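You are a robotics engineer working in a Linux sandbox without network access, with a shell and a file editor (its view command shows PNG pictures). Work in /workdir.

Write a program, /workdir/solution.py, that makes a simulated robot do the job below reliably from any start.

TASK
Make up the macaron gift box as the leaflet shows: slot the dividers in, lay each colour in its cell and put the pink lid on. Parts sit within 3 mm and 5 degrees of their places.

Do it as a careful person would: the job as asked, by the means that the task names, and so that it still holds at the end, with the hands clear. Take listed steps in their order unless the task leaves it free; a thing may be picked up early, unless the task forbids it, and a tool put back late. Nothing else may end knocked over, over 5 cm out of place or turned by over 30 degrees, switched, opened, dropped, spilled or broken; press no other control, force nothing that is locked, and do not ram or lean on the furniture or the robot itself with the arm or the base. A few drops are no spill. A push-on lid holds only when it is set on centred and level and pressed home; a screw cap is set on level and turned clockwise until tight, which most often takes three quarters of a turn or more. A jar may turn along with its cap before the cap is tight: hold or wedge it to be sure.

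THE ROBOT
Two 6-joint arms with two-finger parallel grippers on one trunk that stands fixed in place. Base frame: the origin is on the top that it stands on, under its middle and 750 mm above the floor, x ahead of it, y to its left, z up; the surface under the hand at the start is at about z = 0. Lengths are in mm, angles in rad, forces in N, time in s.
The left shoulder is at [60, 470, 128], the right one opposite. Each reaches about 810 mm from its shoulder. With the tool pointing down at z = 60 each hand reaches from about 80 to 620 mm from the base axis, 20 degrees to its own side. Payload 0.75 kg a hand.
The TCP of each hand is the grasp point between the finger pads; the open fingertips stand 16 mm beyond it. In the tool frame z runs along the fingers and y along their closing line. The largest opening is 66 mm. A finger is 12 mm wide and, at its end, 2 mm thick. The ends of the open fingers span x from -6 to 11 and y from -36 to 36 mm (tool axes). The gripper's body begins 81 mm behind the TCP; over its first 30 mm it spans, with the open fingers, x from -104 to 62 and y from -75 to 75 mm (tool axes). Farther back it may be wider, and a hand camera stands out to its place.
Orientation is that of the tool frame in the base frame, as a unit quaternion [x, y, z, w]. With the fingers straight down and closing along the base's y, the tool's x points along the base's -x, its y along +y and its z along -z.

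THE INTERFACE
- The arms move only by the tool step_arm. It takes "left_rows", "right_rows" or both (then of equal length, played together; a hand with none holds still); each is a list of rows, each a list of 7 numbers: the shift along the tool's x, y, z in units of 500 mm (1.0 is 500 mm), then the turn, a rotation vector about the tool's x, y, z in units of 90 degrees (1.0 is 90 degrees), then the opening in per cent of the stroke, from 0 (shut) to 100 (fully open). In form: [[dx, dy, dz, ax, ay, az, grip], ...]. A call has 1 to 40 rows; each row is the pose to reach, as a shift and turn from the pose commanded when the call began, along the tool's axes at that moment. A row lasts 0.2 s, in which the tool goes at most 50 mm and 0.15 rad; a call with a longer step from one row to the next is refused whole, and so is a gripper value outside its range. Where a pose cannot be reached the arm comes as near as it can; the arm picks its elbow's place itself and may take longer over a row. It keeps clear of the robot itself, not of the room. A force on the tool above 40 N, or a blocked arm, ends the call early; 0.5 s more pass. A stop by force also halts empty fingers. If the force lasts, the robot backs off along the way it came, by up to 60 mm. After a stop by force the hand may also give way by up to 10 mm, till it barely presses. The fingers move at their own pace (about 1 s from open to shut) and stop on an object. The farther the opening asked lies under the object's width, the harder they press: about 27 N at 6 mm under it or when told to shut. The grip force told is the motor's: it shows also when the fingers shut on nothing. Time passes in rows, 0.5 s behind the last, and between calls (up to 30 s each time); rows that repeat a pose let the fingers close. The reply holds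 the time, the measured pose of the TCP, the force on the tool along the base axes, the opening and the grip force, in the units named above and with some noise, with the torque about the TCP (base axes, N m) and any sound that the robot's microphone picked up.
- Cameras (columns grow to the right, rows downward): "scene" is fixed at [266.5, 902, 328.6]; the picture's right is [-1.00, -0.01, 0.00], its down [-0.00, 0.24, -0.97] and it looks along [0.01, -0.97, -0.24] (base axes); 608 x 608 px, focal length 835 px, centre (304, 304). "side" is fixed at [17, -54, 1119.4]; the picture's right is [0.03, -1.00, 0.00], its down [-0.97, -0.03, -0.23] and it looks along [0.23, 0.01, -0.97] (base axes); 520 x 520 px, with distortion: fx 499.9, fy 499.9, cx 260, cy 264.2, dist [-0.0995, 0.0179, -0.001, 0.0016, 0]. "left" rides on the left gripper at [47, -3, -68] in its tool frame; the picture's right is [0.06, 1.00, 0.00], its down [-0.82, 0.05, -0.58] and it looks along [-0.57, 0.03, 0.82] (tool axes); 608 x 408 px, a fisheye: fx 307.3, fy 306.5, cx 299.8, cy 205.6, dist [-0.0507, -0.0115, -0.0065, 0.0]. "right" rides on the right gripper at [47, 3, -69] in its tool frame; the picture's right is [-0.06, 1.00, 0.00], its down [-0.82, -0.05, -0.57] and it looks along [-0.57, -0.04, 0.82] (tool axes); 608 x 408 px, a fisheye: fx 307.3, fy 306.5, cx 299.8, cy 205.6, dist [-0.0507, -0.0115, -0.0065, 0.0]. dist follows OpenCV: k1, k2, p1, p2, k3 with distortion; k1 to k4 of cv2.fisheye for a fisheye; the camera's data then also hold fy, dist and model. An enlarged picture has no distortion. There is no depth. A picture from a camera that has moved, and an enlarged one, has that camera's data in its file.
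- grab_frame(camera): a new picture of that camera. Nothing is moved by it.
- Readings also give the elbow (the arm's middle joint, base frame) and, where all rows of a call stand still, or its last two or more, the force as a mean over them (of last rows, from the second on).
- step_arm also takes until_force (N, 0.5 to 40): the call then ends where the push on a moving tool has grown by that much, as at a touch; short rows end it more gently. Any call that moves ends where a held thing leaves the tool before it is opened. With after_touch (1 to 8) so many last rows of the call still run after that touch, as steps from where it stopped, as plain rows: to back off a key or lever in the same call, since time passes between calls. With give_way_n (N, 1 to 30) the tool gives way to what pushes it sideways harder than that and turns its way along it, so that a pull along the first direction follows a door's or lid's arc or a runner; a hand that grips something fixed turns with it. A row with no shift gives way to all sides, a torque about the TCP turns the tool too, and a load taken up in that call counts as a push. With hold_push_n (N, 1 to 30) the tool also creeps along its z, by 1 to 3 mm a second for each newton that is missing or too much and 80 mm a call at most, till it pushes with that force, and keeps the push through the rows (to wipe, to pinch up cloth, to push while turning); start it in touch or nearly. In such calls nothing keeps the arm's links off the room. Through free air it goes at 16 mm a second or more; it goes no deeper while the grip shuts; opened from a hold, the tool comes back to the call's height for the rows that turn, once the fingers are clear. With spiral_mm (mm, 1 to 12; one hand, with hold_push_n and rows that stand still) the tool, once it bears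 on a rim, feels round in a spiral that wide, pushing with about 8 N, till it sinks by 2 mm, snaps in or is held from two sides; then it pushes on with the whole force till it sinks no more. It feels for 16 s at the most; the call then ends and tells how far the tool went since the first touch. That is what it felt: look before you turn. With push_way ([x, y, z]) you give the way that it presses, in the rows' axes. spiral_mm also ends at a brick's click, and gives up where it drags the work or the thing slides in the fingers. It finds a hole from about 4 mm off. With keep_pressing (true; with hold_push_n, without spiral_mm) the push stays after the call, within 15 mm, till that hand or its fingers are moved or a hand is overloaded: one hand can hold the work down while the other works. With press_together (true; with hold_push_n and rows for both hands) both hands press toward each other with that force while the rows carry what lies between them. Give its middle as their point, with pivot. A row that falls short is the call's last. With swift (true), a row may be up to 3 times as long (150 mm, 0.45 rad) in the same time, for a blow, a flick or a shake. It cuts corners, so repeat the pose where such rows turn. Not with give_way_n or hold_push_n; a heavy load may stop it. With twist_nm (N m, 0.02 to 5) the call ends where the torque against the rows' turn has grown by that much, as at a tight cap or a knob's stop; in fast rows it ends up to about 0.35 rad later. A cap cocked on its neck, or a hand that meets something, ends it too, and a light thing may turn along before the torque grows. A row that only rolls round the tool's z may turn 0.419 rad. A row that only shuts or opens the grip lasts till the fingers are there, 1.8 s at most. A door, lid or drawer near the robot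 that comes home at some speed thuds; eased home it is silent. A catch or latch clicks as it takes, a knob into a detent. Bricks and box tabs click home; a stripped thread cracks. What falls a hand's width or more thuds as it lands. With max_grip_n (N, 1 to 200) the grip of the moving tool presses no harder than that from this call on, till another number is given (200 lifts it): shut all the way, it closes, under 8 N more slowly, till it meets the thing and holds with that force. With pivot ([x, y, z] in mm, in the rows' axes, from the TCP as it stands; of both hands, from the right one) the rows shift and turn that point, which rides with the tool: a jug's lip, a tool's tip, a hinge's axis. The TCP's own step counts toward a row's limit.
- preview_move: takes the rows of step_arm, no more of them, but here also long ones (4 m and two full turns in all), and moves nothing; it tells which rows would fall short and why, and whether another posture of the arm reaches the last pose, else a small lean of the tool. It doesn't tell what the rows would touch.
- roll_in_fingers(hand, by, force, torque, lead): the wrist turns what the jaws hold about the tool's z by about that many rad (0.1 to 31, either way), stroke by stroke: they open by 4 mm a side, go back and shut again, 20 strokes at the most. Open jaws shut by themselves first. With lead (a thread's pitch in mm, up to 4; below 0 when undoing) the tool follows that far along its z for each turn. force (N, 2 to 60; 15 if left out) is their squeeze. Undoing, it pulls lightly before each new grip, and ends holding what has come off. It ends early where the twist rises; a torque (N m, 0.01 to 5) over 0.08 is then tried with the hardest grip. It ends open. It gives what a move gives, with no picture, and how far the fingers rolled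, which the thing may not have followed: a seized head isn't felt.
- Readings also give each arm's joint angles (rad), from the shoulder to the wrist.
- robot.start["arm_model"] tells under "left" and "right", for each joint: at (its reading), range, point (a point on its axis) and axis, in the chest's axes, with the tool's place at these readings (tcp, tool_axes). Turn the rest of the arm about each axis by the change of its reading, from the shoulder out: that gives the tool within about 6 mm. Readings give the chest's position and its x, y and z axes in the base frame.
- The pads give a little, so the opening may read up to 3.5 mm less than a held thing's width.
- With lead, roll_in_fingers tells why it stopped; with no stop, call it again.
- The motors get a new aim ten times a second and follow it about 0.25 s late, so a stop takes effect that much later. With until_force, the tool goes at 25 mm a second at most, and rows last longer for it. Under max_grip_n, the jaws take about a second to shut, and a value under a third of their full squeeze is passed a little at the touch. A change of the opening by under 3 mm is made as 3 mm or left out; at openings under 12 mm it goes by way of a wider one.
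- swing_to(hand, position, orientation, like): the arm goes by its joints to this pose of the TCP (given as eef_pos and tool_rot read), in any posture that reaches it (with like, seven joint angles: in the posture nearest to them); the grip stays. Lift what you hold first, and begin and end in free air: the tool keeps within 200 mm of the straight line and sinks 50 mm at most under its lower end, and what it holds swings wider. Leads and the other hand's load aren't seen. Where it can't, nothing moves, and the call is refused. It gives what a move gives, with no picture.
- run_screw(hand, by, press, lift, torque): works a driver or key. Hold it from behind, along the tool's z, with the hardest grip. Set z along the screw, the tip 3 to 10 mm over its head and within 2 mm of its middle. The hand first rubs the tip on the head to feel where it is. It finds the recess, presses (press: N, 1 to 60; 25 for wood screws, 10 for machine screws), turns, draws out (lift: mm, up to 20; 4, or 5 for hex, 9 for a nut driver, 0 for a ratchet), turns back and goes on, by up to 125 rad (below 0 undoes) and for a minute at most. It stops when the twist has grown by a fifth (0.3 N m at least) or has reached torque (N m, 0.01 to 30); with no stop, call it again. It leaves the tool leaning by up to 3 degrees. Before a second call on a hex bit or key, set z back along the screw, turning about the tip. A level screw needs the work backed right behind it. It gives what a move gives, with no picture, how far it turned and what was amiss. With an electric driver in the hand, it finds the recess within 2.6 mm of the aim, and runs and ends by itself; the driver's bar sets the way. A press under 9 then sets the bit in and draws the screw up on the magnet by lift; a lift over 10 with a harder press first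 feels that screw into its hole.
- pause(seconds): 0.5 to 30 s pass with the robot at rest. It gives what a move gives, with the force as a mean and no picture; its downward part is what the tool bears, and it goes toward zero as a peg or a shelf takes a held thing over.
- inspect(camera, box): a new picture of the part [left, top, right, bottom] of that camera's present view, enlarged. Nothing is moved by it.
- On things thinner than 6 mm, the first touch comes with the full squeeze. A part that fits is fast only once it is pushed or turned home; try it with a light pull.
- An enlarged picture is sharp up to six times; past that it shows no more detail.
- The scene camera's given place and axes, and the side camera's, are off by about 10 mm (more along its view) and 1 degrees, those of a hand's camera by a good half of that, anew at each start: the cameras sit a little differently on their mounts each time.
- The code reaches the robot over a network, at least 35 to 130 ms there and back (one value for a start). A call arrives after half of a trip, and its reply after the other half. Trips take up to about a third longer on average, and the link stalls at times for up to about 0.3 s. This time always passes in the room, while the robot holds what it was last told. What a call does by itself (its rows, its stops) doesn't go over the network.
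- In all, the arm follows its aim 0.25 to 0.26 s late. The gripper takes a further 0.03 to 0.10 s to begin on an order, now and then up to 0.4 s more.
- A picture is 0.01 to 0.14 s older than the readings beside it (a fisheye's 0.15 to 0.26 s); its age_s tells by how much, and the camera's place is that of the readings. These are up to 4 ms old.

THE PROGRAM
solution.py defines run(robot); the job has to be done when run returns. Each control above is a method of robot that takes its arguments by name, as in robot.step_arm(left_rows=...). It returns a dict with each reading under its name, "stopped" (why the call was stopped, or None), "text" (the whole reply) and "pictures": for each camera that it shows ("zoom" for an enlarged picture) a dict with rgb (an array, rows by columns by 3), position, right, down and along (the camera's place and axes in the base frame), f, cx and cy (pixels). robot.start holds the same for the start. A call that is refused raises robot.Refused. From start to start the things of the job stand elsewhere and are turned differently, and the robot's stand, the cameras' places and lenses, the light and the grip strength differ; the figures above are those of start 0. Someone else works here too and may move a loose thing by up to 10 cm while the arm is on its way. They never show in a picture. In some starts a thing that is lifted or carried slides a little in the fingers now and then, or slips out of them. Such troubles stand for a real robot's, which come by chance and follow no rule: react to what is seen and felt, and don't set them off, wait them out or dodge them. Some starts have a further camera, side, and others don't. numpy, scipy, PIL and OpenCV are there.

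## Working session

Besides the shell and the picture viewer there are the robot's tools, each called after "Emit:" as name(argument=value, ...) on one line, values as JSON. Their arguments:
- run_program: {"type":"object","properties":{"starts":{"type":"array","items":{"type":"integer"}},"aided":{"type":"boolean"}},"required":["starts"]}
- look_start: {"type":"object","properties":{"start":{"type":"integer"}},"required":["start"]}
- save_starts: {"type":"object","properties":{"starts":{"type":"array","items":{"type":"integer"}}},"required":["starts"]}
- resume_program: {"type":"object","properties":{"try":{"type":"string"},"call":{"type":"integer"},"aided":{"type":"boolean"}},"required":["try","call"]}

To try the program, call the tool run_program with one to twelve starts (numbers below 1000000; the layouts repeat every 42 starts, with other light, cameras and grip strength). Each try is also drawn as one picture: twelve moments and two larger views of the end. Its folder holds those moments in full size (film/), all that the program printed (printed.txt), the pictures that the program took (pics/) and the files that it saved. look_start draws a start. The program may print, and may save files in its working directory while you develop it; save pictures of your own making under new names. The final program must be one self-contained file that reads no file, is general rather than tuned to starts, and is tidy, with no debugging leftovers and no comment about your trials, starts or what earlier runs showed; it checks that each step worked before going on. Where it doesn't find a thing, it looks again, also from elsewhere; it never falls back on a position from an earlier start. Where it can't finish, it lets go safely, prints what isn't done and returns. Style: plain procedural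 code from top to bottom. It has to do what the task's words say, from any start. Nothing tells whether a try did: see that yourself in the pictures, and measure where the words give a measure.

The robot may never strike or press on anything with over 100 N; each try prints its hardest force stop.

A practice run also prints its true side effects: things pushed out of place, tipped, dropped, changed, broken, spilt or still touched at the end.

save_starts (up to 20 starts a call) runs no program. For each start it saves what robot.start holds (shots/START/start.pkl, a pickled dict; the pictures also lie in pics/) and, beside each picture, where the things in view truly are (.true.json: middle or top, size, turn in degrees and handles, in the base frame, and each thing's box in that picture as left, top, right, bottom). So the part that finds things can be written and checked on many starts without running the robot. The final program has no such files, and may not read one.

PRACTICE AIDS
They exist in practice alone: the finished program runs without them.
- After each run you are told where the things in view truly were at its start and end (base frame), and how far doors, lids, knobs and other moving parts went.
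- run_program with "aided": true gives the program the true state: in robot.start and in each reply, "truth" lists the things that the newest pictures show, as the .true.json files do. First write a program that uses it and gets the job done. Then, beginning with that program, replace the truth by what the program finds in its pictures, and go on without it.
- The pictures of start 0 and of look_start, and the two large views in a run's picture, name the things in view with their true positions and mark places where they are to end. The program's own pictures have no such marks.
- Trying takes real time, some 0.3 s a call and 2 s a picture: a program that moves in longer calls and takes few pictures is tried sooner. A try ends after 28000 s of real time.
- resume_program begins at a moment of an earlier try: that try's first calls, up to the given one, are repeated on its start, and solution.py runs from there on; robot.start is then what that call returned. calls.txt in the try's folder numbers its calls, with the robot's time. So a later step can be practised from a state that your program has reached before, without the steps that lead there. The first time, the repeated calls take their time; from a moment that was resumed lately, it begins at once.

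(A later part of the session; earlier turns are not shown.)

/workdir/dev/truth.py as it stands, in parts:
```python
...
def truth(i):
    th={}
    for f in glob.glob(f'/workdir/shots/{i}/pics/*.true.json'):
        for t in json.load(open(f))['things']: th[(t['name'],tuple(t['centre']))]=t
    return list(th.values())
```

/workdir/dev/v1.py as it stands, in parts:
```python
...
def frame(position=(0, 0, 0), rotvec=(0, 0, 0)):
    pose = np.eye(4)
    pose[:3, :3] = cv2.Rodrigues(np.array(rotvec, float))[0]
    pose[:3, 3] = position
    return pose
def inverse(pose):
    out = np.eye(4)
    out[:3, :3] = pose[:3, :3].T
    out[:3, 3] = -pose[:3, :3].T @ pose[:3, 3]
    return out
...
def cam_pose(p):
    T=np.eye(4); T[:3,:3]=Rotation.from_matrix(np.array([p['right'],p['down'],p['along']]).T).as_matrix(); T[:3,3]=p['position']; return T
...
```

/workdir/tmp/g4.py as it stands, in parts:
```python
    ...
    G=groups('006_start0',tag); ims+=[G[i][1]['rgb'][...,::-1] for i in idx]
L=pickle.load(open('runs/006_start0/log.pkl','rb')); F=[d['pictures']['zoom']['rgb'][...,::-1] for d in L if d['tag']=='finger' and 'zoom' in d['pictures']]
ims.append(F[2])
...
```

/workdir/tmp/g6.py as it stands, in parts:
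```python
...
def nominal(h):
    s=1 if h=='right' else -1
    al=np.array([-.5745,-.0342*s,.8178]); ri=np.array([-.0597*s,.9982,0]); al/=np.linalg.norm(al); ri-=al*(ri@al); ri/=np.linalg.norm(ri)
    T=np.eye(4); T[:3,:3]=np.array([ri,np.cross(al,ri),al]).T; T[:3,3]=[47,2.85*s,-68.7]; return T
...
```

```bash
cd /workdir; cat dev/v1.py; cat dev/calib.py; cat dev/truth.py; cat dev/plot.py
```

```text
import cv2
import numpy as np
from scipy.spatial.transform import Rotation

def frame(position=(0, 0, 0), rotvec=(0, 0, 0)):
    pose = np.eye(4)
    pose[:3, :3] = cv2.Rodrigues(np.array(rotvec, float))[0]
    pose[:3, 3] = position
    return pose
def inverse(pose):
    out = np.eye(4)
    out[:3, :3] = pose[:3, :3].T
    out[:3, 3] = -pose[:3, :3].T @ pose[:3, 3]
    return out
def twist(pose):
    return np.r_[pose[:3, 3], Rotation.from_matrix(pose[:3, :3]).as_rotvec()]
def apply(pose, points):
    return np.asarray(points, float) @ pose[:3, :3].T + pose[:3, 3]
def cam_pose(p):
    T=np.eye(4); T[:3,:3]=Rotation.from_matrix(np.array([p['right'],p['down'],p['along']]).T).as_matrix(); T[:3,3]=p['position']; return T
def project(view, points):
    x, y, z = np.atleast_2d(points).T
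    if view.get('model') == 'fisheye':
        radius = np.hypot(x, y) + 1e-9
        angle = np.minimum(np.arctan2(radius, z), 1.45)
        k = view['dist']; s = angle * angle
        scale = angle * (1 + s * (k[0] + s * (k[1] + s * (k[2] + s * k[3])))) / radius
    else:
        scale = 1 / np.maximum(z, 1e-3)
    return np.stack([view['f'] * x * scale + view['cx'], view.get('fy', view['f']) * y * scale + view['cy']], -1)
def rays(view, pixels):
    pixels=np.atleast_2d(pixels)
    x = (pixels[:, 0] - view['cx']) / view['f']; y = (pixels[:, 1] - view['cy']) / view.get('fy', view['f'])
    radius = np.hypot(x, y) + 1e-9
    if view.get('model') == 'fisheye':
        grid = np.linspace(0, 1.45, 600); k = view['dist']; s = grid * grid
        angle = np.interp(radius, grid * (1 + s * (k[0] + s * (k[1] + s * (k[2] + s * k[3])))), grid)
    else:
        angle = np.arctan(radius)
    return np.stack([np.sin(angle) * x / radius, np.sin(angle) * y / radius, np.cos(angle)], -1)

TABLE, OTHER, SLATE, CARD, PINK, WINE, GOLD, FINGER = range(8)
# chroma (log R/G, log B/G) against the table: two ends of a line and a tolerance
TINTS = {TABLE: ((-0.03, -0.05), (0.02, 0.02), 0.06), CARD: ((0.14, 0.0), (0.21, 0.12), 0.07),
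         PINK: ((0.42, 0.10), (0.75, 0.30), 0.13), WINE: ((0.55, 0.12), (1.3, 0.36), 0.17),
         GOLD: ((0.28, -0.25), (0.50, -1.2), 0.13), SLATE: ((0.04, 0.09), (0.15, 0.2), 0.07)}
def chroma(rgb):
    logs = np.log(np.maximum(rgb, 0) + 0.02)
    return np.stack([logs[..., 0] - logs[..., 1], logs[..., 2] - logs[..., 1]], -1)
def table_colour(rgb):
    image = cv2.GaussianBlur(rgb.astype(np.float32), (0, 0), 1.0)[::2, ::2].reshape(-1, 3)
    image = image[(image[:, 1] > 60) & (image.max(1) < 250)]
    tint = chroma(image)
    counts, across, along = np.histogram2d(tint[:, 0], tint[:, 1], bins=80, range=[[-0.8, 0.8]] * 2)
    counts = cv2.GaussianBlur(counts, (0, 0), 1.0)
    peaks = np.argwhere((counts >= cv2.dilate(counts, np.ones((5, 5)))) & (counts > 0.2 * counts.max()))
    row, column = min(peaks, key=lambda peak: 2 * peak[0] + peak[1])
    centre = np.array([across[row], along[column]]) + 0.01
    for _ in range(3):
        near = np.linalg.norm(tint - centre, axis=1) < 0.05
        centre = tint[near].mean(0)
    return np.exp([centre[0], 0, centre[1]]) * np.median(image[near, 1])
def likeness(colours, material):
    light = colours[..., 1] + 0.3 * colours[..., 0]
    if material == FINGER:
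        return np.clip((0.65 - light) / 0.2, 0, 1)
    if material == OTHER:
        return np.ones(light.shape)
    start, end, tolerance = (np.array(part) for part in TINTS[material])
    tint = chroma(colours) - start
    share = np.clip(tint @ (end - start) / np.sum((end - start) ** 2), 0, 1)
    miss = np.sum((tint - share[..., None] * (end - start)) ** 2, -1) / tolerance ** 2
    floor = 0.25 if material in (TABLE, CARD) else 0.1
    return np.exp(-0.5 * miss) * np.clip((light - floor) / 0.12, 0, 1)
def hull(corners, material, marked=True):
    from scipy.spatial import ConvexHull
    corners=np.array(corners,float); h=ConvexHull(corners)
    planes=np.unique(h.equations.round(6),axis=0)
    edges=[]
    for i,nb in enumerate(h.neighbors):
        for j in nb:
            if j>i and h.equations[i,:3]@h.equations[j,:3]<0.9999:
                edges.append(tuple(np.intersect1d(h.simplices[i],h.simplices[j])))
    edges=[corners[list(p)] for p in sorted(edges)]
    return dict(planes=planes,edges=edges if marked else [],material=material)
def prism(outline, axis, low, high, material, marked=True):
    return hull([np.insert(np.array(p,float),axis,v) for p in outline for v in (low,high)],material,marked)
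def block(xs,ys,zs,material,marked=True):
    return hull([(x,y,z) for x in xs for y in ys for z in zs],material,marked)
def model(solids):
    most=max(len(s['planes']) for s in solids)
    planes=np.array([np.vstack([s['planes']]+[s['planes'][:1]]*(most-len(s['planes']))) for s in solids],np.float32)
    return dict(planes=planes,materials=np.array([s['material'] for s in solids]),edges=np.array([e for s in solids for e in s['edges']]).reshape(-1,2,3))
def cast(scene, directions):
    count=len(directions)
    depth=np.full(count,np.inf); material=np.full(count,TABLE); owner=np.full(count,-1); lit=np.ones(count,bool)
    for index,(shape,pose) in enumerate(scene):
        back=inverse(pose); planes=shape['planes']
        slope=(planes[...,:3].reshape(-1,3)@(back[:3,:3]@directions.T).astype(np.float32)).reshape(*planes.shape[:2],-1)
        height=(planes[...,:3]@back[:3,3]+planes[...,3]).astype(np.float32)[...,None]
        slope[np.abs(slope)<1e-7]=1e-7
        t=-height/slope
        entries=np.where(slope<0,t,-np.inf); enter=entries.max(1); leave=np.where(slope>0,t,np.inf).min(1)
        enter[(enter>leave)|(enter<0)]=np.inf
        hit=np.flatnonzero(enter.min(0)<depth); first=enter[:,hit].argmin(0)
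        depth[hit]=enter[first,hit]; material[hit]=shape['materials'][first]; owner[hit]=index
        lit[hit]=planes[first,entries[first,:,hit].argmax(1),2]>0.9
    return depth,material,owner,lit
def visible_edges(view, scene, index, spacing=5.0, band=2.0):
    shape,pose=scene[index]; edges=shape['edges']
    height,width=view['rgb'].shape[:2]
    probe=np.linspace(0,1,9)[None,:,None]
    path=project(view,apply(pose,(edges[:,:1]*(1-probe)+edges[:,1:]*probe).reshape(-1,3))).reshape(len(edges),-1,2)
    counts=np.minimum(np.linalg.norm(np.diff(path,axis=1),axis=2).sum(1)/spacing,400).astype(int)
    which=np.repeat(np.arange(len(edges)),counts)
    share=((np.arange(len(which))-np.repeat(np.cumsum(counts)-counts,counts)+0.5)/counts[which])[:,None]
    way=edges[which,1]-edges[which,0]
    points=edges[which,0]+share*way
    seen=apply(pose,points); pixels=project(view,seen)
    tangent=project(view,apply(pose,points+1e-3*way))-pixels
    normals=np.c_[-tangent[:,1],tangent[:,0]]/(np.linalg.norm(tangent,axis=1,keepdims=True)+1e-12)
    keep=(seen[:,2]>5)&np.all((pixels>4)&(pixels<(width-5,height-5)),1)
    if view.get('model')=='fisheye': keep&=np.linalg.norm(pixels-(304,204),axis=1)<298
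    points,seen,pixels,normals,which,share=(a[keep] for a in(points,seen,pixels,normals,which,share))
    distance=np.linalg.norm(seen,axis=1)
    keep=cast(scene,seen/distance[:,None])[0]>distance-0.3
    points,pixels,normals,which,share=(a[keep] for a in(points,pixels,normals,which,share))
    offsets=np.array([-band,-0.15,0.15,band])
    _,sides,owner,lit=(a.reshape(-1,4) for a in cast(scene,rays(view,(pixels[:,None]+offsets[None,:,None]*normals[:,None]).reshape(-1,2))))
    plain=(sides[:,0]==sides[:,1])&(sides[:,2]==sides[:,3])
    crease=(sides[:,1]==sides[:,2])&np.isin(sides[:,1],CREASED)&(lit[:,0]==lit[:,1])&(lit[:,2]==lit[:,3])&(lit[:,1]!=lit[:,2])&(owner==index).all(1)
    keep=plain&((sides[:,1]!=sides[:,2])|crease)
    return dict(points=points[keep],pixels=pixels[keep],normals=normals[keep],sides=sides[keep,1:3],lit=lit[keep,2],which=which[keep],share=share[keep])
CREASED=(PINK,)
def find_edges(view, e, reach):
    pixels,normals,sides=e['pixels'],e['normals'],e['sides']
    steps=np.arange(-2*reach-9,2*reach+10)/2; count=len(pixels)
    if not count: return np.zeros(0),np.zeros(0)
    tangents=normals[:,::-1]*(1,-1); colours=0
    for aside in(-1.5,0,1.5):
        spots=(pixels[:,None]+steps[None,:,None]*normals[:,None]+aside*tangents[:,None]).astype(np.float32)
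        colours=colours+cv2.remap(view['image'],spots[...,0],spots[...,1],cv2.INTER_CUBIC,borderValue=0)/3
    colours=np.maximum(colours,0)
    offset=np.zeros(count); score=np.zeros(count); middle=np.arange(9,len(steps)-9)
    for a,b in {tuple(pair) for pair in sides}:
        group=np.flatnonzero((sides[:,0]==a)&(sides[:,1]==b)); part=colours[group]; rows=np.arange(len(group))
        before=sum(part[:,middle-k] for k in(3,4,5))/3; after=sum(part[:,middle+k] for k in(3,4,5))/3
        brighter=np.log((after.sum(2)+0.1)/(before.sum(2)+0.1))
        if a==b or FINGER in(a,b):
            sign=np.where(e['lit'][group],1,-1) if a==b else np.full(len(group),1 if a==FINGER else -1)
            contrast=brighter*sign[:,None]/(0.3 if a==b else 0.8)
        else:
            contrast=np.linalg.norm(chroma(after)-chroma(before),axis=2)/(0.15 if max(a,b)<=CARD else 0.3)
        la=likeness(before,a) if a!=OTHER else 1-0.7*likeness(before,b); lb=likeness(after,b) if b!=OTHER else 1-0.7*likeness(after,a)
        fit=np.sqrt(la*lb)*np.tanh(np.maximum(contrast,0))
        best=(fit*(1-0.3*(steps[middle]/(reach+1))**2)).argmax(1); score[group]=fit[rows,best]
        ca,cb=before[rows,best],after[rows,best]
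        if a==b or FINGER in(a,b): w=np.ones_like(ca)*sign[:,None]
        else:
            flip=b<a
            null,other=np.where(flip,cb,ca),np.where(flip,ca,cb)
            w=(other-null*(np.sum(null*other,1)/(np.sum(null*null,1)+1e-6))[:,None])*np.where(flip,-1,1)
        signal=np.einsum('nsc,nc->ns',part,w)
        slope=np.zeros_like(signal); slope[:,2:-2]=signal[:,3:-1]+signal[:,4:]-signal[:,1:-3]-signal[:,:-4]
        window=middle[best][:,None]+np.arange(-5,6)
        peak=window[rows,slope[rows[:,None],window].argmax(1)]
        l,m,r=slope[rows,peak-1],slope[rows,peak],slope[rows,peak+1]
        offset[group]=steps[peak]+0.5*np.clip((r-l)/(2*np.maximum(2*m-l-r,1e-9)),-1,1)
    return offset,score
def prepare(p,white=None):
    v=dict(p); v['white']=table_colour(p['rgb']) if white is None else white
    v['image']=(p['rgb']/v['white']).astype(np.float32); v['pose']=cam_pose(p); return v
def track(view, scene, index, reach=16, sigma=(30,30,30,.1,.1,.1)):
    scene=list(scene); shape,start=scene[index]; x=np.zeros(6); sigma=np.array(sigma,float)
    for round_ in range(14):
        scene[index]=(shape,start@frame(x[:3],x[3:]))
        e=visible_edges(view,scene,index); offset,score=find_edges(view,e,reach); ok=score>0.4
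        points,normals=e['points'][ok],e['normals'][ok]; now=np.sum(e['pixels'][ok]*normals,1); goal=now+offset[ok]
        res=lambda x:np.sum(project(view,apply(start@frame(x[:3],x[3:]),points))*normals,1)-goal
        for it in range(6):
            r=res(x); J=np.array([(res(x+d)-r)/d.sum() for d in np.diag([.01]*3+[1e-4]*3)]).T
            scale=max(0.25,reach/2*0.7**it); w=1/(scale**2+r**2)/4
            H=J.T@(J*w[:,None])+np.diag(sigma**-2); x=x-np.linalg.solve(H,J.T@(w*r)+x/sigma**2)
        r=res(x); moved=np.abs(r+goal-now).max(initial=0)
        if moved<0.3 and reach<=2: break
        if moved<reach/3 or round_>7: reach=max(2,reach//2)
    e.update(ok=ok,r=r,goal=goal,offset=offset,cov=np.linalg.inv(H),share_ok=np.sum(np.abs(r)<1)/max(1,len(ok)),rounds=round_)
    return start@frame(x[:3],x[3:]),e
def box_model(W=3.,CH=1.5,CV=3.,H=26.,PZ=4.,PW=3.,FL=2.,X=100.,Y=50.):
    solids=[]
    for s in(-1,1):
        for axis,half,long in((0,Y,X),(1,X,Y)):
            solids.append(prism([(s*half,0),(s*(half+W),0),(s*(half+W),H-CV),(s*(half+W-CH),H),(s*half,H)],axis,-long-W+CH,long+W-CH,CARD))
    solids.append(block((-X-W,X+W),(-Y-W,Y+W),(0,FL),CARD,False))
    for s in(-1,1):
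        solids.append(block((-X-W-PW,X+W+PW),(s*(Y+W),s*(Y+W+PW)),(0,PZ),WINE))
        solids.append(block((s*(X+W),s*(X+W+PW)),(-Y-W,Y+W),(0,PZ),WINE))
    return model(solids)
def overlay(view,e,scale=2):
    im=cv2.resize(view['rgb'][...,::-1],None,fx=scale,fy=scale,interpolation=cv2.INTER_CUBIC); k=0
    for p,n,ok,o in zip(e['pixels'],e['normals'],e['ok'],e['offset']):
        q=(p+.5)*scale-.5
        if ok:
            r=e['r'][k]; k+=1
            cv2.line(im,tuple((q*16).astype(int).tolist()),tuple(((q-n*r*scale*10)*16).astype(int).tolist()),(255,0,0) if abs(r)<1 else (0,0,255),1,cv2.LINE_AA,4)
        else: cv2.circle(im,tuple(q.round().astype(int).tolist()),1,(0,255,255),-1)
    return im
import sys,pickle,time; sys.path.insert(0,'/workdir/dev'); from v1 import *
from scipy.optimize import least_squares
np.set_printoptions(precision=2,suppress=True,linewidth=200)
def groups(run,tag):
    L=pickle.load(open(f'/workdir/runs/{run}/log.pkl','rb')); G=[]
    for d in L:
        if d['tag']==tag:
            k,p=list(d['pictures'].items())[0]
            if k=='zoom': G[-1].append(prepare(p,G[-1][0]['white']))
            else: G.append([prepare(p)])
    return G
def calibrate(G,T,fn,P,free,reaches=(6,4,3,3,2),extra=None):
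    P=dict(P)
    for reach in reaches:
        M=fn(**P); dM=[(fn(**{**P,k:P[k]+.01})['edges']-M['edges'])/.01 for k in free]; data=[]
        for gi,g in enumerate(G):
            for v in g:
                e=visible_edges(v,[(M,T[gi])],0); o,s=find_edges(v,e,reach); ok=s>.5
                w,sh=e['which'][ok],e['share'][ok]
                D=np.array([d[w,0]*(1-sh)+d[w,1]*sh for d in dM])
                data.append((gi,v,e['points'][ok],D,e['normals'][ok],np.sum(e['pixels'][ok]*e['normals'][ok],1)+o[ok]))
        n=len(free)
        def res(x):
            return np.concatenate([np.sum(project(v,apply(T[gi]@frame(x[n+6*gi:n+6*gi+3],x[n+6*gi+3:n+6*gi+6]/100),p+np.tensordot(x[:n],D,1)))*nr,1)-goal for gi,v,p,D,nr,goal in data]+[x*.05])
        s=least_squares(res,np.zeros(n+6*len(G)),loss='cauchy',f_scale=max(.2,reach/6),max_nfev=25)
        for i,k in enumerate(free): P[k]+=s.x[i]
        T=[t@frame(s.x[n+6*i:n+6*i+3],s.x[n+6*i+3:n+6*i+6]/100) for i,t in enumerate(T)]
        print({k:round(float(P[k]),2) for k in free},'med',np.median(np.abs(s.fun)).round(3),'>1:',np.mean(np.abs(s.fun)>1).round(3))
    print('sd',np.sqrt(np.diag(np.linalg.inv(s.jac.T@s.jac)))[:n]*.3)
    return P,T
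import json,glob,numpy as np
def truth(i):
    th={}
    for f in glob.glob(f'/workdir/shots/{i}/pics/*.true.json'):
        for t in json.load(open(f))['things']: th[(t['name'],tuple(t['centre']))]=t
    return list(th.values())
import numpy as np, cv2
COL=[(200,60,0),(0,100,255),(0,160,0),(0,0,200),(160,0,160),(0,160,160)]
def panel(series,title='',W=800,H=180,xs=None,dots=False):
    im=np.full((H,W,3),255,np.uint8)
    allv=np.concatenate([np.asarray(s,float) for s in series]); allv=allv[np.isfinite(allv)]; lo,hi=allv.min(),allv.max(); hi+=1e-9
    pad=(hi-lo)*.06; lo-=pad; hi+=pad
    st=10**np.floor(np.log10((hi-lo)/3)); st*= 5 if (hi-lo)/st>20 else 2 if (hi-lo)/st>8 else 1
    for v in np.arange(np.ceil(lo/st)*st,hi,st):
        y=int(H-(v-lo)/(hi-lo)*H); cv2.line(im,(45,y),(W,y),(220,220,220)); cv2.putText(im,'%.4g'%v,(0,y+4),0,.38,(0,0,0))
    if xs is None: xs=[np.arange(len(s)) for s in series]
    x0=min(np.min(x) for x in xs); x1=max(np.max(x) for x in xs)+1e-9
    for k,(s,x) in enumerate(zip(series,xs)):
        P=np.c_[50+(np.asarray(x)-x0)/(x1-x0)*(W-55),H-(np.asarray(s,float)-lo)/(hi-lo)*H]; P=P[np.isfinite(P).all(1)].round().astype(np.int32)
        if not dots: cv2.polylines(im,[P],False,COL[k%6],1,cv2.LINE_AA)
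        for p in P: cv2.circle(im,tuple(int(v) for v in p),1 if not dots else 2,COL[k%6],-1)
    cv2.putText(im,title+' x:%.4g..%.4g'%(x0,x1),(55,12),0,.45,(0,0,0)); cv2.rectangle(im,(0,0),(W-1,H-1),(0,0,0))
    return im
def grid(ps,cols,out):
    while len(ps)%cols: ps.append(ps[0]*0+255)
    cv2.imwrite(out,np.vstack([np.hstack(ps[r:r+cols]) for r in range(0,len(ps),cols)]))
```

```bash
cd /workdir; cat tmp/g2.py; echo ------; cat tmp/g5.py; echo -----; cat tmp/g6.py; echo ----; cat solution.py | tail -80; cat shots/0/pics/000_side.true.json | head -80
```

```text
import sys; sys.path.insert(0,'dev'); from calib import *
def bm(WX=103.,WY=53.,CH=1.5,CV=3.,H=26.,PZ=6.,PX=106.,PY=56.,IN=3.):
    solids=[]
    for s in(-1,1):
        for axis,half,long in((0,WY,WX),(1,WX,WY)):
            solids.append(prism([(s*(half-IN),0),(s*half,0),(s*half,H-CV),(s*(half-CH),H),(s*(half-IN),H)],axis,-long+CH,long-CH,CARD))
    solids.append(block((-WX+1,WX-1),(-WY+1,WY-1),(0,2),CARD,False))
    for s in(-1,1):
        solids.append(block((-PX,PX),(s*WY,s*PY),(0,PZ),WINE))
        solids.append(block((s*WX,s*PX),(-WY,WY),(0,PZ),WINE))
    return model(solids)
if __name__=='__main__':
    G=groups('006_start0','box'); B=frame([252,-35,0],[0,0,np.radians(-50)])
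    T=[track(g[0],[(bm(),inverse(g[0]['pose'])@B)],0,(40,30,16,8,4,2,2))[0] for g in G]
    P,T=calibrate(G,T,bm,dict(WX=103.,WY=53.,CH=1.5,CV=3.,H=26.,PZ=6.,PX=106.,PY=56.),['WX','WY','CH','CV','H','PZ','PY'])
    for g,t in zip(G,T): print((B@inverse(t))[:3,3]-g[0]['pose'][:3,3],np.degrees(twist(B@inverse(t)@inverse(g[0]['pose']))[3:]))
    pickle.dump((P,T),open('tmp/boxcal.pkl','wb'))
------
import sys; sys.path.insert(0,'dev'); from calib import *
def lm(X=105.7,Y=55.7,H=31.,FX=91.6,FY=41.6,R=8.,T=1.):
    s_=[]
    for s in(-1,1):
        for t in(-1,1):
            s_.append(block((t*R,t*X),(s*(Y-3),s*Y),(0,H),PINK)); s_.append(block((t*R,t*X),(s*FY,s*(Y-3)),(H-T,H),PINK))
        s_.append(block((s*(X-3),s*X),(-Y+3,Y-3),(0,H),PINK)); s_.append(block((s*FX,s*(X-3)),(-FY,FY),(H-T,H),PINK))
        s_.append(block((-R,R),(s*(Y-3),s*Y),(0,H),WINE))
    s_.append(block((-R,R),(-Y,Y),(H-T,H),WINE))
    s_.append(block((-FX,FX),(-FY,FY),(H-T-.2,H-T),OTHER,False))
    s_.append(block((-8,8),(-36,36),(H,53),OTHER,False))
    return model(s_)
def rm(L=98.5,S=48.5,Z0=8.,Z1=31.,X=65.,Y=62.,PZ=8.,D=32.,RA=27.,RB=41.,RZ=16.,SW=1.5,SM=4.,SD=3.,SZ=11.5):
    s_=[block((-X,X),(-Y,Y),(0,PZ),SLATE)]
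    for s in(-1,1): s_.append(block((s*RA,s*RB),(-Y,Y),(PZ,RZ),SLATE))
    for k in(-1.5,-.5,.5):
        for s in(-1,1): s_.append(prism([(s*SM,Z0),(s*S,Z0),(s*S,Z1),(s*SW,Z1),(s*SW,Z0+SD)],1,k*D-1,k*D+1,GOLD))
        s_.append(block((-SW,SW),(k*D-1,k*D+1),(Z0+SZ,Z1),GOLD))
    for s in(-1,1):
        s_.append(prism([(s*SW,Z0),(s*(50-SW),Z0),(s*(50-SW),Z1-SD),(s*(50-SM),Z1),(s*SM,Z1),(s*SW,Z1-SD)],1,1.5*D-1,1.5*D+1,GOLD))
        s_.append(prism([(s*(50+SW),Z0),(s*L,Z0),(s*L,Z1),(s*(50+SM),Z1),(s*(50+SW),Z1-SD)],1,1.5*D-1,1.5*D+1,GOLD))
    for c in(-50,0,50): s_.append(block((c-SW,c+SW),(1.5*D-1,1.5*D+1),(Z0,Z1-SZ),GOLD))
    return model(s_)
def guess(g):
    E=frame([0,0,0],np.radians([-2.2,-1.7,.8])); C=g['pose'].copy(); C[:3,:3]=E[:3,:3]@C[:3,:3]; C[:3,3]+=[6,0,-6]; return C
if __name__=='__main__':
    ims=[];out={}
    for tag,fn,B,P,free in[('lid',lm,frame([478,-359,0],[0,0,np.radians(115)]),dict(X=105.7,Y=55.7,H=31.,FX=91.6,FY=41.6,R=8.,T=1.),['Y','H','FX','FY','R','T']),
       ('rack',rm,frame([240,-328.5,0],[0,0,np.radians(-86)]),dict(L=98.5,S=48.5,Z0=8.,Z1=31.,X=65.,Y=62.,PZ=8.,D=32.,RA=27.,RB=41.,RZ=16.,SW=1.5,SM=4.,SD=3.,SZ=11.5),['L','S','Z0','SW','SM','SD','SZ','X','Y','PZ','RA','RB','RZ'])]:
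        G=groups('006_start0',tag); T=[]
        for g in G:
            t,e=track(g[0],[(fn(),inverse(guess(g[0]))@B)],0,24); T.append(t); print(round(e['share_ok'],2),end=' ')
        P,T=calibrate(G,T,fn,P,free)
        for g,t in zip(G,T): print(np.degrees(twist(B@inverse(t)@inverse(g[0]['pose']))[3:]),end='')
        out[tag]=(P,T)
        for i in(1,2,3): ims.append(overlay(G[i][1],track(G[i][1],[(fn(**P),T[i])],0,2)[1],1))
    pickle.dump(out,open('tmp/cal2.pkl','wb'))
    cv2.imwrite('tmp/a.png',np.vstack([np.hstack(ims[a:a+3]) for a in (0,3)]))
-----
import sys; sys.path.insert(0,'dev'); from calib import *
def fm(gap=66.,X0=-3.5,X1=8.5,T0=1.5,A=.4,B=.2,C=.42,LEAN=0.,Z=16.,LEN=32.):
    s_=[]
    for s in(-1,1):
        pts=[(x,s*(gap/2+y),Z) for x in(X0,X1) for y in(0,T0)]+[(x,s*(gap/2+y+LEAN*LEN),Z-LEN) for x in(X0-A*LEN,X1+B*LEN) for y in(0,T0+C*LEN)]
        h=hull(pts,FINGER); h['edges']=[e for e in h['edges'] if e[:,2].max()>Z-1]; s_.append(h)
    return model(s_)
def nominal(h):
    s=1 if h=='right' else -1
    al=np.array([-.5745,-.0342*s,.8178]); ri=np.array([-.0597*s,.9982,0]); al/=np.linalg.norm(al); ri-=al*(ri@al); ri/=np.linalg.norm(ri)
    T=np.eye(4); T[:3,:3]=np.array([ri,np.cross(al,ri),al]).T; T[:3,3]=[47,2.85*s,-68.7]; return T
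BACK=model([block((-900,900),(-900,900),(300,301),OTHER,False)])
if __name__=='__main__':
    import calib,v1
    G=[];T=[];H=[]
    for i in range(0,32):
        s=pickle.load(open(f'shots/{i}/start.pkl','rb'))
        for h in('left','right'):
            v=prepare(s['pictures'][h]); t,e=track(v,[(fm(),inverse(nominal(h))),(BACK,inverse(nominal(h)))],0,32,(10,10,10,.02,.02,.02))
            if i<16: G.append([v]);T.append(t);H.append(h)
            print(round(e['share_ok'],2),end=' ')
    ve=calib.visible_edges
    calib.visible_edges=lambda v,sc,i:ve(v,sc+[(BACK,sc[0][1])],i)
    P,T=calibrate(G,T,fm,dict(X0=-3.5,X1=8.5,T0=1.5,A=.4,B=.2,C=.42,LEAN=0.),['X1','T0','A','B','C','LEAN'],(4,3,2))
    D=np.array([twist(inverse(t)@inverse(nominal(h))) for t,h in zip(T,H)]); D2=np.array([inverse(t)[:3,3]-nominal(h)[:3,3] for t,h in zip(T,H)])
    print(D2.mean(0),D2.std(0),np.degrees(D[:,3:]).mean(0),np.degrees(D[:,3:]).std(0)); print(P)
    cv2.imwrite('tmp/a.png',np.vstack([overlay(G[i][0],track(G[i][0],[(fm(**P),T[i]),(BACK,T[i])],0,2)[1],2)[200:700] for i in(1,6)]))
----
import numpy as np, pickle, cv2
from scipy.spatial.transform import Rotation as Rot
LOG=[]; CMD={}; LAST={}
def rec(tag,r,**k):
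    d={a:b for a,b in r.items() if a not in('arm_model',)}; d['tag']=tag; d.update(k); d['cmd']={h:(CMD[h][0].copy(),CMD[h][1].copy()) for h in CMD}
    LOG.append(d)
    if 'clock' in r: LAST.update(r)
    return r
def pose(h): return np.array(LAST[h+'_eef_pos']),Rot.from_quat(LAST[h+'_tool_rot']).as_matrix()
def down(yaw,pitch=0):
    # yaw: direction in which the camera looks (tool -x)
    return Rot.from_euler('z',yaw,degrees=True).as_matrix()@Rot.from_euler('y',-pitch,degrees=True).as_matrix()@np.diag([-1.,1,-1])
def init(robot):
    LAST.update(robot.start)
    for h in('left','right'): CMD[h]=pose(h)
    rec('start',robot.start,arm_model=robot.start['arm_model'])
def go(robot,h,p,R=None,grip=100,step=30,hold=0,tag='go',**kw):
    p0,R0=CMD[h]; R=R0 if R is None else R; p=np.array(p,float)
    d=R0.T@(p-p0); w=Rot.from_matrix(R0.T@R).as_rotvec()
    n=int(max(1,np.ceil(np.linalg.norm(d)/step),np.ceil(np.linalg.norm(w)/0.12)))
    rows=[list(d*k/n/500)+list(w*k/n/(np.pi/2))+[grip] for k in range(1,n+1)]
    rows+= [rows[-1]]*hold
    r=robot.step_arm(**{h+'_rows':rows},**kw); CMD[h]=(p,R)
    if r['stopped']: print('stopped',r['stopped'])
    return rec(tag,r)
def save(): pickle.dump(LOG,open('log.pkl','wb'))
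def proj(c,P):
    P=np.atleast_2d(np.array(P,float))-c['position']; X=P@np.array([c['right'],c['down'],c['along']]).T
    if c.get('model')=='fisheye':
        r=np.hypot(X[:,0],X[:,1]); t=np.arctan2(r,X[:,2]); k=c['dist']; td=t*(1+k[0]*t**2+k[1]*t**4+k[2]*t**6+k[3]*t**8)
        return np.c_[c['f']*td*X[:,0]/r+c['cx'],c['fy']*td*X[:,1]/r+c['cy']]
    return np.c_[c['f']*X[:,0]/X[:,2]+c['cx'],c['f']*X[:,1]/X[:,2]+c['cy']]
def grab(robot,cam,tag='grab'): return rec(tag,robot.grab_frame(camera=cam))['pictures'][cam]
def zoom(robot,cam,c,P,size,tag='zoom'):
    u,v=proj(c,P)[0]; H,W=c['rgb'].shape[:2]; u=np.clip(u,size/2,W-size/2); v=np.clip(v,size/2,H-size/2)
    return rec(tag,robot.inspect(camera=cam,box=[int(u-size/2),int(v-size/2),int(u+size/2),int(v+size/2)]))
def run(robot):
    init(robot)
    h='left'
    go(robot,h,[300,330,230],down(0))
    # macarons
    go(robot,h,[297,273,160],down(-20),hold=3); c=grab(robot,h,'mac')
    go(robot,h,[297,273,70],down(-20),hold=3); c=grab(robot,h,'mac'); zoom(robot,h,c,[297,273,17],180,'mac')
    go(robot,h,[240,100,45],down(10,35),hold=3); c=grab(robot,h,'mac'); zoom(robot,h,c,[326,206,17],100,'mac')
    go(robot,h,[300,330,230],down(0))
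    h='right'
    B=np.array([252,-35,0.]); ez=np.array([0,0,1.])
    for yaw,dist,z,pit in[(-50,70,130,0),(-50,130,70,10),(-10,100,120,0),(-10,130,60,15),(40,20,120,0),(40,90,60,10),(40,120,50,30),(80,100,100,0),(130,60,140,0),(130,130,60,10),(180,100,90,0),(220,60,110,0)]:
        e=np.array([np.cos(np.radians(yaw)),np.sin(np.radians(yaw)),0])
        if yaw==130 and dist==60: go(robot,h,B+150*ez,down(100))
        go(robot,h,B-dist*e+z*ez,down(yaw,pit),hold=4); c=grab(robot,h,'box'); zoom(robot,h,c,B+13*ez,300,'box')
    go(robot,h,B+150*ez,down(100))
    B=np.array([478,-359,0.])
    for yaw,dist,z,pit in[(115,90,130,0),(115,150,70,10),(70,120,120,0),(25,30,140,0),(25,120,90,10),(25,130,70,30),(-20,120,100,0),(-65,60,140,0)]:
        e=np.array([np.cos(np.radians(yaw)),np.sin(np.radians(yaw)),0])
        go(robot,h,B-dist*e+z*ez,down(yaw,pit),hold=4); c=grab(robot,h,'lid'); zoom(robot,h,c,B+25*ez,300,'lid')
    B=np.array([240,-328,0.])
    go(robot,h,B+150*ez,down(0))
    for yaw,dist,z,pit in[(-40,40,110,0),(4,40,110,0),(50,60,100,0),(94,30,100,0),(94,100,70,10),(140,90,90,10),(184,110,80,10)]:
        e=np.array([np.cos(np.radians(yaw)),np.sin(np.radians(yaw)),0])
        go(robot,h,B-dist*e+z*ez,down(yaw,pit),hold=4); c=grab(robot,h,'rack'); zoom(robot,h,c,B+15*ez,300,'rack')
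    go(robot,h,[330,-250,200],down(90))
    go(robot,h,[330,-250,200],down(0))
    h='left'; c=grab(robot,'scene','finger')
    for yaw,g in[(0,100),(90,100),(90,60),(90,0),(45,30)]:
        go(robot,h,[280,400,160],down(yaw),grip=g,hold=6); zoom(robot,'scene',c,[280,400,185],200,'finger'); grab(robot,h,'finger')
    save()
{"time_s": 0.0, "things": [{"name": "gift box", "centre": [252.0, -35.0, 13.0], "size": [212.0, 112.0, 26.0], "yaw": 130.0, "tilt": 0, "foot_top_z": [0.0, 26.0], "box": [205, 232, 308, 327]}, {"name": "long divider", "centre": [288.0, -325.0, 20.0], "size": [197.0, 2.0, 23.0], "yaw": -86.0, "tilt": 0, "foot_top_z": [8.0, 31.0], "box": [341, 264, 410, 270]}, {"name": "short divider", "centre": [192.0, -332.0, 20.0], "size": [97.0, 2.0, 23.0], "yaw": -86.0, "tilt": 0, "foot_top_z": [8.0, 31.0], "box": [366, 308, 392, 310]}, {"name": "short divider", "centre": [224.0, -330.0, 20.0], "size": [97.0, 2.0, 23.0], "yaw": -86.0, "tilt": 0, "foot_top_z": [8.0, 31.0], "box": [366, 293, 389, 297]}, {"name": "short divider", "centre": [256.0, -327.0, 20.0], "size": [97.0, 2.0, 23.0], "yaw": -86.0, "tilt": 0, "foot_top_z": [8.0, 31.0], "box": [364, 279, 400, 283]}, {"name": "red macaron", "centre": [297.0, 273.0, 17.0], "size": [40.0, 40.0, 26.0], "yaw": -67.0, "tilt": 0, "foot_top_z": [4.0, 30.0], "box": [114, 244, 133, 262]}, {"name": "orange macaron", "centre": [393.0, 236.0, 17.0], "size": [40.0, 40.0, 26.0], "yaw": -30.0, "tilt": 0, "foot_top_z": [4.0, 30.0], "box": [139, 220, 150, 223]}, {"name": "blue macaron", "centre": [201.0, 311.0, 17.0], "size": [40.0, 40.0, 26.0], "yaw": 7.0, "tilt": 0, "foot_top_z": [4.0, 30.0], "box": [93, 285, 113, 303]}, {"name": "beige macaron", "centre": [259.0, 177.0, 17.0], "size": [40.0, 40.0, 26.0], "yaw": 44.0, "tilt": 0, "foot_top_z":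 [4.0, 30.0], "box": [154, 262, 172, 280]}, {"name": "blue macaron", "centre": [326.0, 206.0, 17.0], "size": [40.0, 40.0, 26.0], "yaw": -56.0, "tilt": 0, "foot_top_z": [4.0, 30.0], "box": [144, 232, 163, 251]}, {"name": "beige macaron", "centre": [268.0, 340.0, 17.0], "size": [40.0, 40.0, 26.0], "yaw": -19.0, "tilt": 0, "foot_top_z": [4.0, 30.0], "box": [84, 255, 103, 274]}, {"name": "red macaron", "centre": [364.0, 303.0, 17.0], "size": [40.0, 40.0, 26.0], "yaw": 18.0, "tilt": 0, "foot_top_z": [4.0, 30.0], "box": [109, 221, 123, 234]}, {"name": "orange macaron", "centre": [230.0, 244.0, 17.0], "size": [40.0, 40.0, 26.0], "yaw": 55.0, "tilt": 0, "foot_top_z": [4.0, 30.0], "box": [123, 273, 143, 292]}, {"name": "gift box lid", "centre": [478.0, -359.0, 26.0], "size": [212.0, 112.0, 53.0], "yaw": 115.0, "tilt": 0, "foot_top_z": [0.0, 53.0], "box": [346, 150, 449, 228]}, {"name": "square tray", "centre": [297.0, 273.0, 6.0], "size": [236.0, 236.0, 11.0], "yaw": -67.0, "tilt": 0, "foot_top_z": [0.0, 11.0], "box": [68, 203, 188, 319]}, {"name": "black macaron", "centre": [335.0, 369.0, 17.0], "size": [40.0, 40.0, 26.0], "yaw": -67.0, "tilt": 0, "foot_top_z": [4.0, 30.0], "box": [76, 232, 91, 245]}]}
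```

View /workdir/start0/pics/000_side.png

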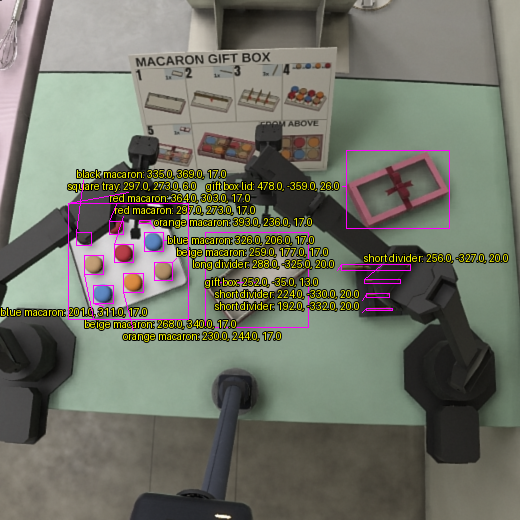

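View /workdir/start0/pics/000_right.png

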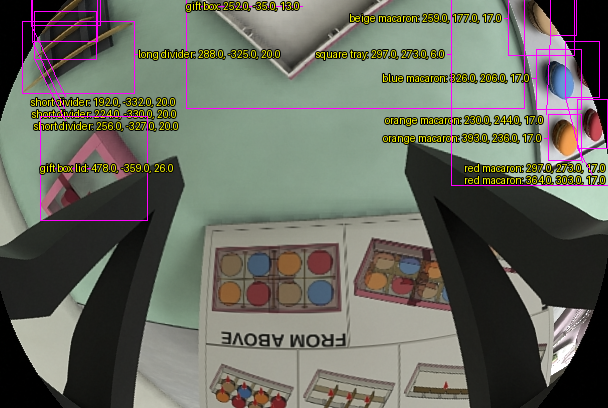

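```bash
cd /workdir; cat tmp/reach.py; cat tmp/summ.py; python3 - <<'E'
import sys; sys.path.insert(0,'dev')
from truth import truth
for i in range(32):
    T=truth(i); d={}
    for t in T: d.setdefault(t['name'],t)
    f=lambda n:(tuple(int(v) for v in d[n]['centre'][:2]),int(d[n]['yaw'])) if n in d else None
    print(i,'box',f('gift box'),'tray',f('square tray'),'lid',f('gift box lid'),'long',f('long divider'), [n for n in d if 'leaf' in n], f('leaflet'))
E
```

```text
import sys; sys.path.insert(0,'dev'); from truth import *
import pickle
Ls=np.array([60,470]);Rs=np.array([60,-470])
m=pickle.load(open('shots/0/start.pkl','rb'))['arm_model']['right']; P=np.array(m['point']); print([np.linalg.norm(P[a]-P[b]).round(1) for a,b in[(1,3),(3,5)]],np.linalg.norm(P[5]-m['tcp']))
for i in range(32):
    T=truth(i); b=[t for t in T if t['name']=='gift box'][0]; c=np.array(b['centre'][:2]); a=np.radians(b['yaw']); ex=np.array([np.cos(a),np.sin(a)]); ey=np.array([-ex[1],ex[0]])
    cells=[c+ex*x+ey*y for x in(-75,-25,25,75) for y in(-25,25)]
    sl=[c+ex*x for x in(-50,0,50)]
    lid=[t for t in T if 'lid' in t['name']][0]['centre'][:2]
    mac=[t['centre'][:2] for t in T if 'macaron' in t['name'] and 'black' not in t['name']]
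    dv=[t['centre'][:2] for t in T if 'ivider' in t['name']]
    d=lambda S,P:np.linalg.norm(np.array(P)-S,axis=-1).round().astype(int)
    print(i,'L cells',d(Ls,cells).min(),d(Ls,cells).max(),'R cells',d(Rs,cells).min(),d(Rs,cells).max(),'centre L/R',d(Ls,c),d(Rs,c),'R slots',d(Rs,sl).max(),'lid',d(Rs,lid),'mac',d(Ls,mac).min(),d(Ls,mac).max(),'div',d(Rs,dv).min(),d(Rs,dv).max())
import pickle,json,glob,os,sys
import numpy as np
for i in range(42):
    if not os.path.exists(f'shots/{i}'): continue
    s=pickle.load(open(f'shots/{i}/start.pkl','rb'))
    th={}
    for f in glob.glob(f'shots/{i}/pics/*.true.json'):
        for t in json.load(open(f))['things']:
            th[(t['name'],tuple(t['centre']))]=t
    print('---',i,list(s['pictures'].keys()),s['left_eef_pos'],s['right_eef_pos'],'scene',s['pictures']['scene']['position'], s['arm_model']['left']['point'][0], s['chest position'])
    mac=[]
    for k,t in sorted(th.items()):
        if 'macaron' in t['name']: mac.append(t['name'].split()[0]); ms=t['size']; continue
        print('   ',t['name'],t['centre'],t['size'],t['yaw'],t['foot_top_z'])
    print('   ',mac,ms)
0 box ((252, -35), 130) tray ((297, 273), -67) lid ((478, -359), 115) long ((288, -325), -86) [] None
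1 box ((445, -43), 111) tray ((303, 245), -95) lid ((450, -351), -80) long ((316, -350), -80) [] None
2 box ((344, -16), 180) tray ((279, 275), -76) lid ((479, -381), -108) long ((315, -219), -67) [] None
3 box ((332, -12), -162) tray ((349, 223), -85) lid ((524, -379), 161) long ((363, -288), -96) [] None
4 box ((266, -76), 4) tray ((188, 229), -95) lid ((433, -368), -108) long ((195, -304), -123) [] None
5 box ((303, -23), 87) tray ((336, 300), -64) lid ((396, -314), 101) long ((230, -272), -110) [] None
6 box ((395, -51), -90) tray None lid ((488, -355), -101) long ((283, -223), -89) [] None
7 box ((208, -128), -16) tray ((396, 158), -81) lid ((537, -359), 142) long ((322, -335), -70) [] None
8 box ((238, -14), 168) tray ((398, 293), -88) lid ((438, -275), -93) long ((247, -261), -75) [] None
9 box ((168, -48), 94) tray ((254, 247), -73) lid ((408, -180), -95) long ((243, -294), -109) [] None
10 box ((183, -11), -43) tray ((270, 267), -91) lid ((519, -309), -95) long ((277, -256), -94) [] None
11 box ((321, -34), 19) tray ((276, 240), -108) lid ((438, -293), -158) long ((226, -303), -108) [] None
12 box ((386, 36), -15) tray ((375, 275), -81) lid ((454, -247), -78) long ((303, -187), -93) [] None
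13 box ((368, 40), -89) tray ((369, 318), -93) lid ((583, -325), -114) long ((338, -281), -102) [] None
14 box ((261, -14), 143) tray ((340, 278), -80) lid ((424, -307), -89) long ((298, -289), -69) [] None
15 box ((283, -2), -70) tray ((367, 262), -95) lid ((485, -420), -75) long ((266, -369), -102) [] None
16 box ((238, -98), -32) tray ((239, 217), -76) lid ((456, -250), -81) long ((321, -321), -107) [] None
17 box ((201, 6), -34) tray ((317, 314), -107) lid ((365, -290), 104) long ((225, -282), -95) [] None
18 box ((210, -51), 163) tray ((342, 244), -111) lid ((318, -336), 88) long ((159, -241), -64) [] None
19 box ((327, -10), -165) tray ((207, 270), -77) lid ((498, -289), 2) long ((295, -232), -63) [] None
20 box ((284, -54), -169) tray ((243, 262), -102) lid ((438, -308), -82) long ((255, -305), -93) [] None
21 box ((320, -66), -115) tray ((374, 283), -116) lid ((555, -395), -38) long ((317, -327), -75) [] None
22 box ((350, -1), -33) tray ((345, 269), -83) lid ((336, -321), -88) long ((180, -214), -82) [] None
23 box ((279, -40), -98) tray ((237, 251), -79) lid ((390, -310), -84) long ((231, -304), -119) [] None
24 box ((307, -62), 88) tray ((297, 248), -71) lid ((461, -415), -99) long ((251, -288), -98) [] None
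25 box ((345, -72), 87) tray ((322, 251), -110) lid ((400, -446), -155) long ((217, -284), -70) [] None
26 box ((388, -100), 67) tray ((388, 266), -110) lid ((530, -377), -102) long ((307, -356), -108) [] None
27 box ((265, -41), 136) tray None lid ((476, -399), 138) long ((211, -276), -56) ['leaflet'] ((556, 13), -88)
28 box ((391, 72), -1) tray ((280, 309), -101) lid ((557, -364), 173) long ((386, -159), -114) [] None
29 box ((227, -93), 93) tray ((249, 205), -54) lid ((455, -236), 111) long ((311, -336), -101) [] None
30 box ((252, -70), -179) tray ((300, 215), -101) lid ((332, -263), -110) long ((178, -258), -111) [] None
31 box ((201, -68), 127) tray ((333, 224), -98) lid ((562, -283), -114) long ((373, -292), -98) [] None
```

```bash
cd /workdir; cat > tmp/k1.py <<'E'
import sys; sys.path.insert(0,'dev'); sys.path.insert(0,'tmp')
from calib import *; from kin import *
from g6 import nominal
L=pickle.load(open('runs/006_start0/log.pkl','rb')); m=L[0]['arm_model']['right']
for k,v in m.items(): print(k,v)
Pb,Tb=pickle.load(open('tmp/boxcal.pkl','rb')); o=pickle.load(open('tmp/cal2.pkl','rb'))
TT={'box':Tb,'lid':o['lid'][1],'rack':o['rack'][1]}; B0={'box':[252,-35,-50],'lid':[478,-359,115],'rack':[240,-328.5,-86]}
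data=[];cnt={k:0 for k in TT}
for i,d in enumerate(L):
    if 'clock' in d: last=d
    if d['tag'] in TT and 'right' in d['pictures']:
        C=cam_pose(d['pictures']['right']); tool=C@inverse(nominal('right'))
        q=ik(m,tool[:3,3],tool[:3,:3],last['right_joint angles']); qc=ik(m,*last['cmd']['right'],q)
        data.append((d['tag'],q,TT[d['tag']][cnt[d['tag']]],qc-q)); cnt[d['tag']]+=1
pickle.dump((m,data),open('tmp/kdata.pkl','wb'))
J=[0,1,3,4,5,6]
def grav(q):
    # gravity torque on each joint from lumped masses
    P,R,Jc=fk(m,q,True); return Jc[2]/500
def run(use):
    def res(x,full=False):
        r=[]
        for tag,q,T,lag in data:
            k=list(TT).index(tag); b=np.array(B0[tag])+x[3*k:3*k+3]
            B=frame([b[0],b[1],0],[0,0,np.radians(b[2])])
            dq=np.zeros(7); dq[J]=np.radians(x[9:15])
            if 'g' in use: dq[J]+=np.radians(x[21:27])*grav(q)[J]
            if 'b' in use: dq[J]+=np.radians(x[27:33])*np.sign(lag[J])
            P,R=fk(m,q+dq); Tt=np.eye(4); Tt[:3,:3]=R; Tt[:3,3]=P
            C=Tt@nominal('right')@frame(x[15:18],np.radians(x[18:21]))
            Ct=B@inverse(T); e=np.r_[Ct[:3,3]-C[:3,3],np.degrees(Rotation.from_matrix(Ct[:3,:3]@C[:3,:3].T).as_rotvec())*3]
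            r.append(e)
        if full: return np.array(r)
        return np.r_[np.ravel(r),x[:9]/.4*.5,x[9:15]/3*.5,x[15:18]/5*.5,x[18:21]/.7*.5,x[21:]/2*.5]
    s=least_squares(res,np.zeros(33),loss='soft_l1'); x=s.x; r=res(x,True)
    print(use,'rms',r.std(0)); print(' obj',x[:9],'\n off',x[9:15],'\n mount',x[15:21],'\n grav',x[21:27],'\n back',x[27:33]); return r
for u in('','g','b'): run(u)
print(run('gb'))
E
python3 tmp/k1.py
```

```text
at [0.96395, 0.57317, 0.0, 0.79727, 0.00209, 1.79472, 0.95365]
range [[-3.05433, 3.05433], [-1.81514, 1.22173], [0.0, 0.0], [0.03491, 3.10669], [-3.05433, 3.05433], [-1.8326, 2.19911], [-3.05433, 3.05433]]
point [[60.0, -470.0, -48.0], [60.0, -470.0, 0.0], [60.0, -470.0, 0.0], [181.3, -295.3, 219.8], [293.1, -134.3, 259.6], [349.0, -53.8, 279.5], [347.4, -55.7, 174.8]]
axis [[0.0, 0.0, 1.0], [-0.8214, 0.5703, 0.0], [0.0, 0.0, 0.0], [-0.8214, 0.5703, 0.0], [0.5589, 0.805, 0.199], [-0.8216, 0.57, 0.002], [-0.0151, -0.0182, -0.9997]]
slides [False, False, False, False, False, False, False]
tcp [346.1, -57.4, 79.8]
tool_axes [[-0.9998, -0.0098, 0.0144], [-0.0101, 0.9998, -0.0181], [-0.0143, -0.0182, -0.9997]]
 rms [13.18  0.99  1.89  1.53  4.61  1.2 ]
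 obj [-5.03 -2.77  0.08 -4.77 -3.38  0.3  -4.66 -3.37 -0.12] 
 off [ 0.79  0.03 -0.16 -2.76  1.53  0.64] 
 mount [ 2.79 -1.26 10.47  0.05 -0.11 -0.09] 
 grav [0. 0. 0. 0. 0. 0.] 
 back [0. 0. 0. 0. 0. 0.]
g rms [13.14  1.15  1.86  1.49  4.52  1.19]
 obj [-4.35 -2.01  0.1  -3.45 -3.67  0.3  -3.17 -2.74 -0.1 ] 
 off [ 0.72  0.92 -1.03 -2.76  1.47  0.57] 
 mount [ 2.63 -0.66 10.06 -0.04 -0.11 -0.09] 
 grav [ 0.    0.75 -1.19 -1.7   1.08 -0.  ] 
 back [0. 0. 0. 0. 0. 0.]
b rms [13.17  1.02  1.86  1.44  4.62  1.19]
 obj [-5.18 -2.35  0.09 -4.4  -3.61  0.29 -4.21 -3.53 -0.12] 
 off [ 0.78  0.08 -0.25 -2.73  1.6   0.62] 
 mount [ 2.78 -1.38 10.71  0.01 -0.11 -0.09] 
 grav [ 0. -0. -0. -0.  0.  0.] 
 back [0.03 0.01 0.06 0.2  0.03 0.08]
gb rms [13.14  1.14  1.85  1.45  4.52  1.19]
 obj [-4.54 -1.63  0.11 -3.13 -3.82  0.27 -2.78 -2.83 -0.13] 
 off [ 0.72  0.97 -1.08 -2.73  1.51  0.57] 
 mount [ 2.66 -0.71 10.12 -0.05 -0.11 -0.09] 
 grav [-0.    0.76 -1.15 -0.35  1.34 -0.  ] 
 back [ 0.03  0.01  0.03  0.2  -0.    0.1 ]
[[ 0.64  0.93  0.72 -0.77  0.22  0.06]
 [ 0.14  1.42  0.82 -0.36  0.42 -0.24]
 [ 0.26 -0.09  1.75  0.05  0.56  0.04]
 [ 0.07  0.58  2.27  0.01  0.58  0.35]
 [-0.06 -0.1   0.96 -0.35  0.02 -0.09]
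 [-0.38 -0.55  1.04 -0.07  0.16  0.67]
 [ 1.28 -1.03 -0.23  0.88 -0.15  0.58]
 [-0.77 -0.56  1.09 -0.19 -0.08  0.1 ]
 [ 0.53 -0.15 -0.03 -0.13  0.42 -0.02]
 [-1.   -0.25 -0.11 -0.75  0.11  0.28]
 [-0.08  0.96 -0.43 -0.13  1.36 -0.45]
 [ 1.24  0.97 -0.12 -0.83  0.74 -0.42]
 [ 0.79 -0.04 -0.57 -0.18  0.15  0.08]
 [ 0.28  0.27 -0.58 -0.59  0.29  0.03]
 [ 0.14  0.21 -0.2  -0.58  0.08  0.14]
 [-0.24 -0.13 -0.46 -0.27 -0.29 -0.01]
 [ 0.01  0.37  0.08 -0.78  0.   -0.1 ]
 [ 0.01  0.74  0.31 -1.13 -0.35 -0.4 ]
 [ 0.15 -0.26 -0.47 -0.18  0.14 -0.08]
 [ 0.25  0.25 -0.67 -0.23  0.3   0.25]
 [ 0.38 -0.24 -0.31  0.44 -0.35 -0.38]
 [ 0.44 -0.53 -0.51  0.62  0.34 -0.22]
 [-0.3   0.45 -0.93  0.24 -0.4  -0.61]
 [ 0.24  0.16 -0.94  0.5  -0.19 -0.09]
 [-0.48  1.34 -0.6  -0.33 -1.13 -0.14]
 [69.65  5.3   8.93 -7.48 23.96  6.07]
 [-0.06 -0.5  -0.22  0.15  0.04 -0.43]]
```

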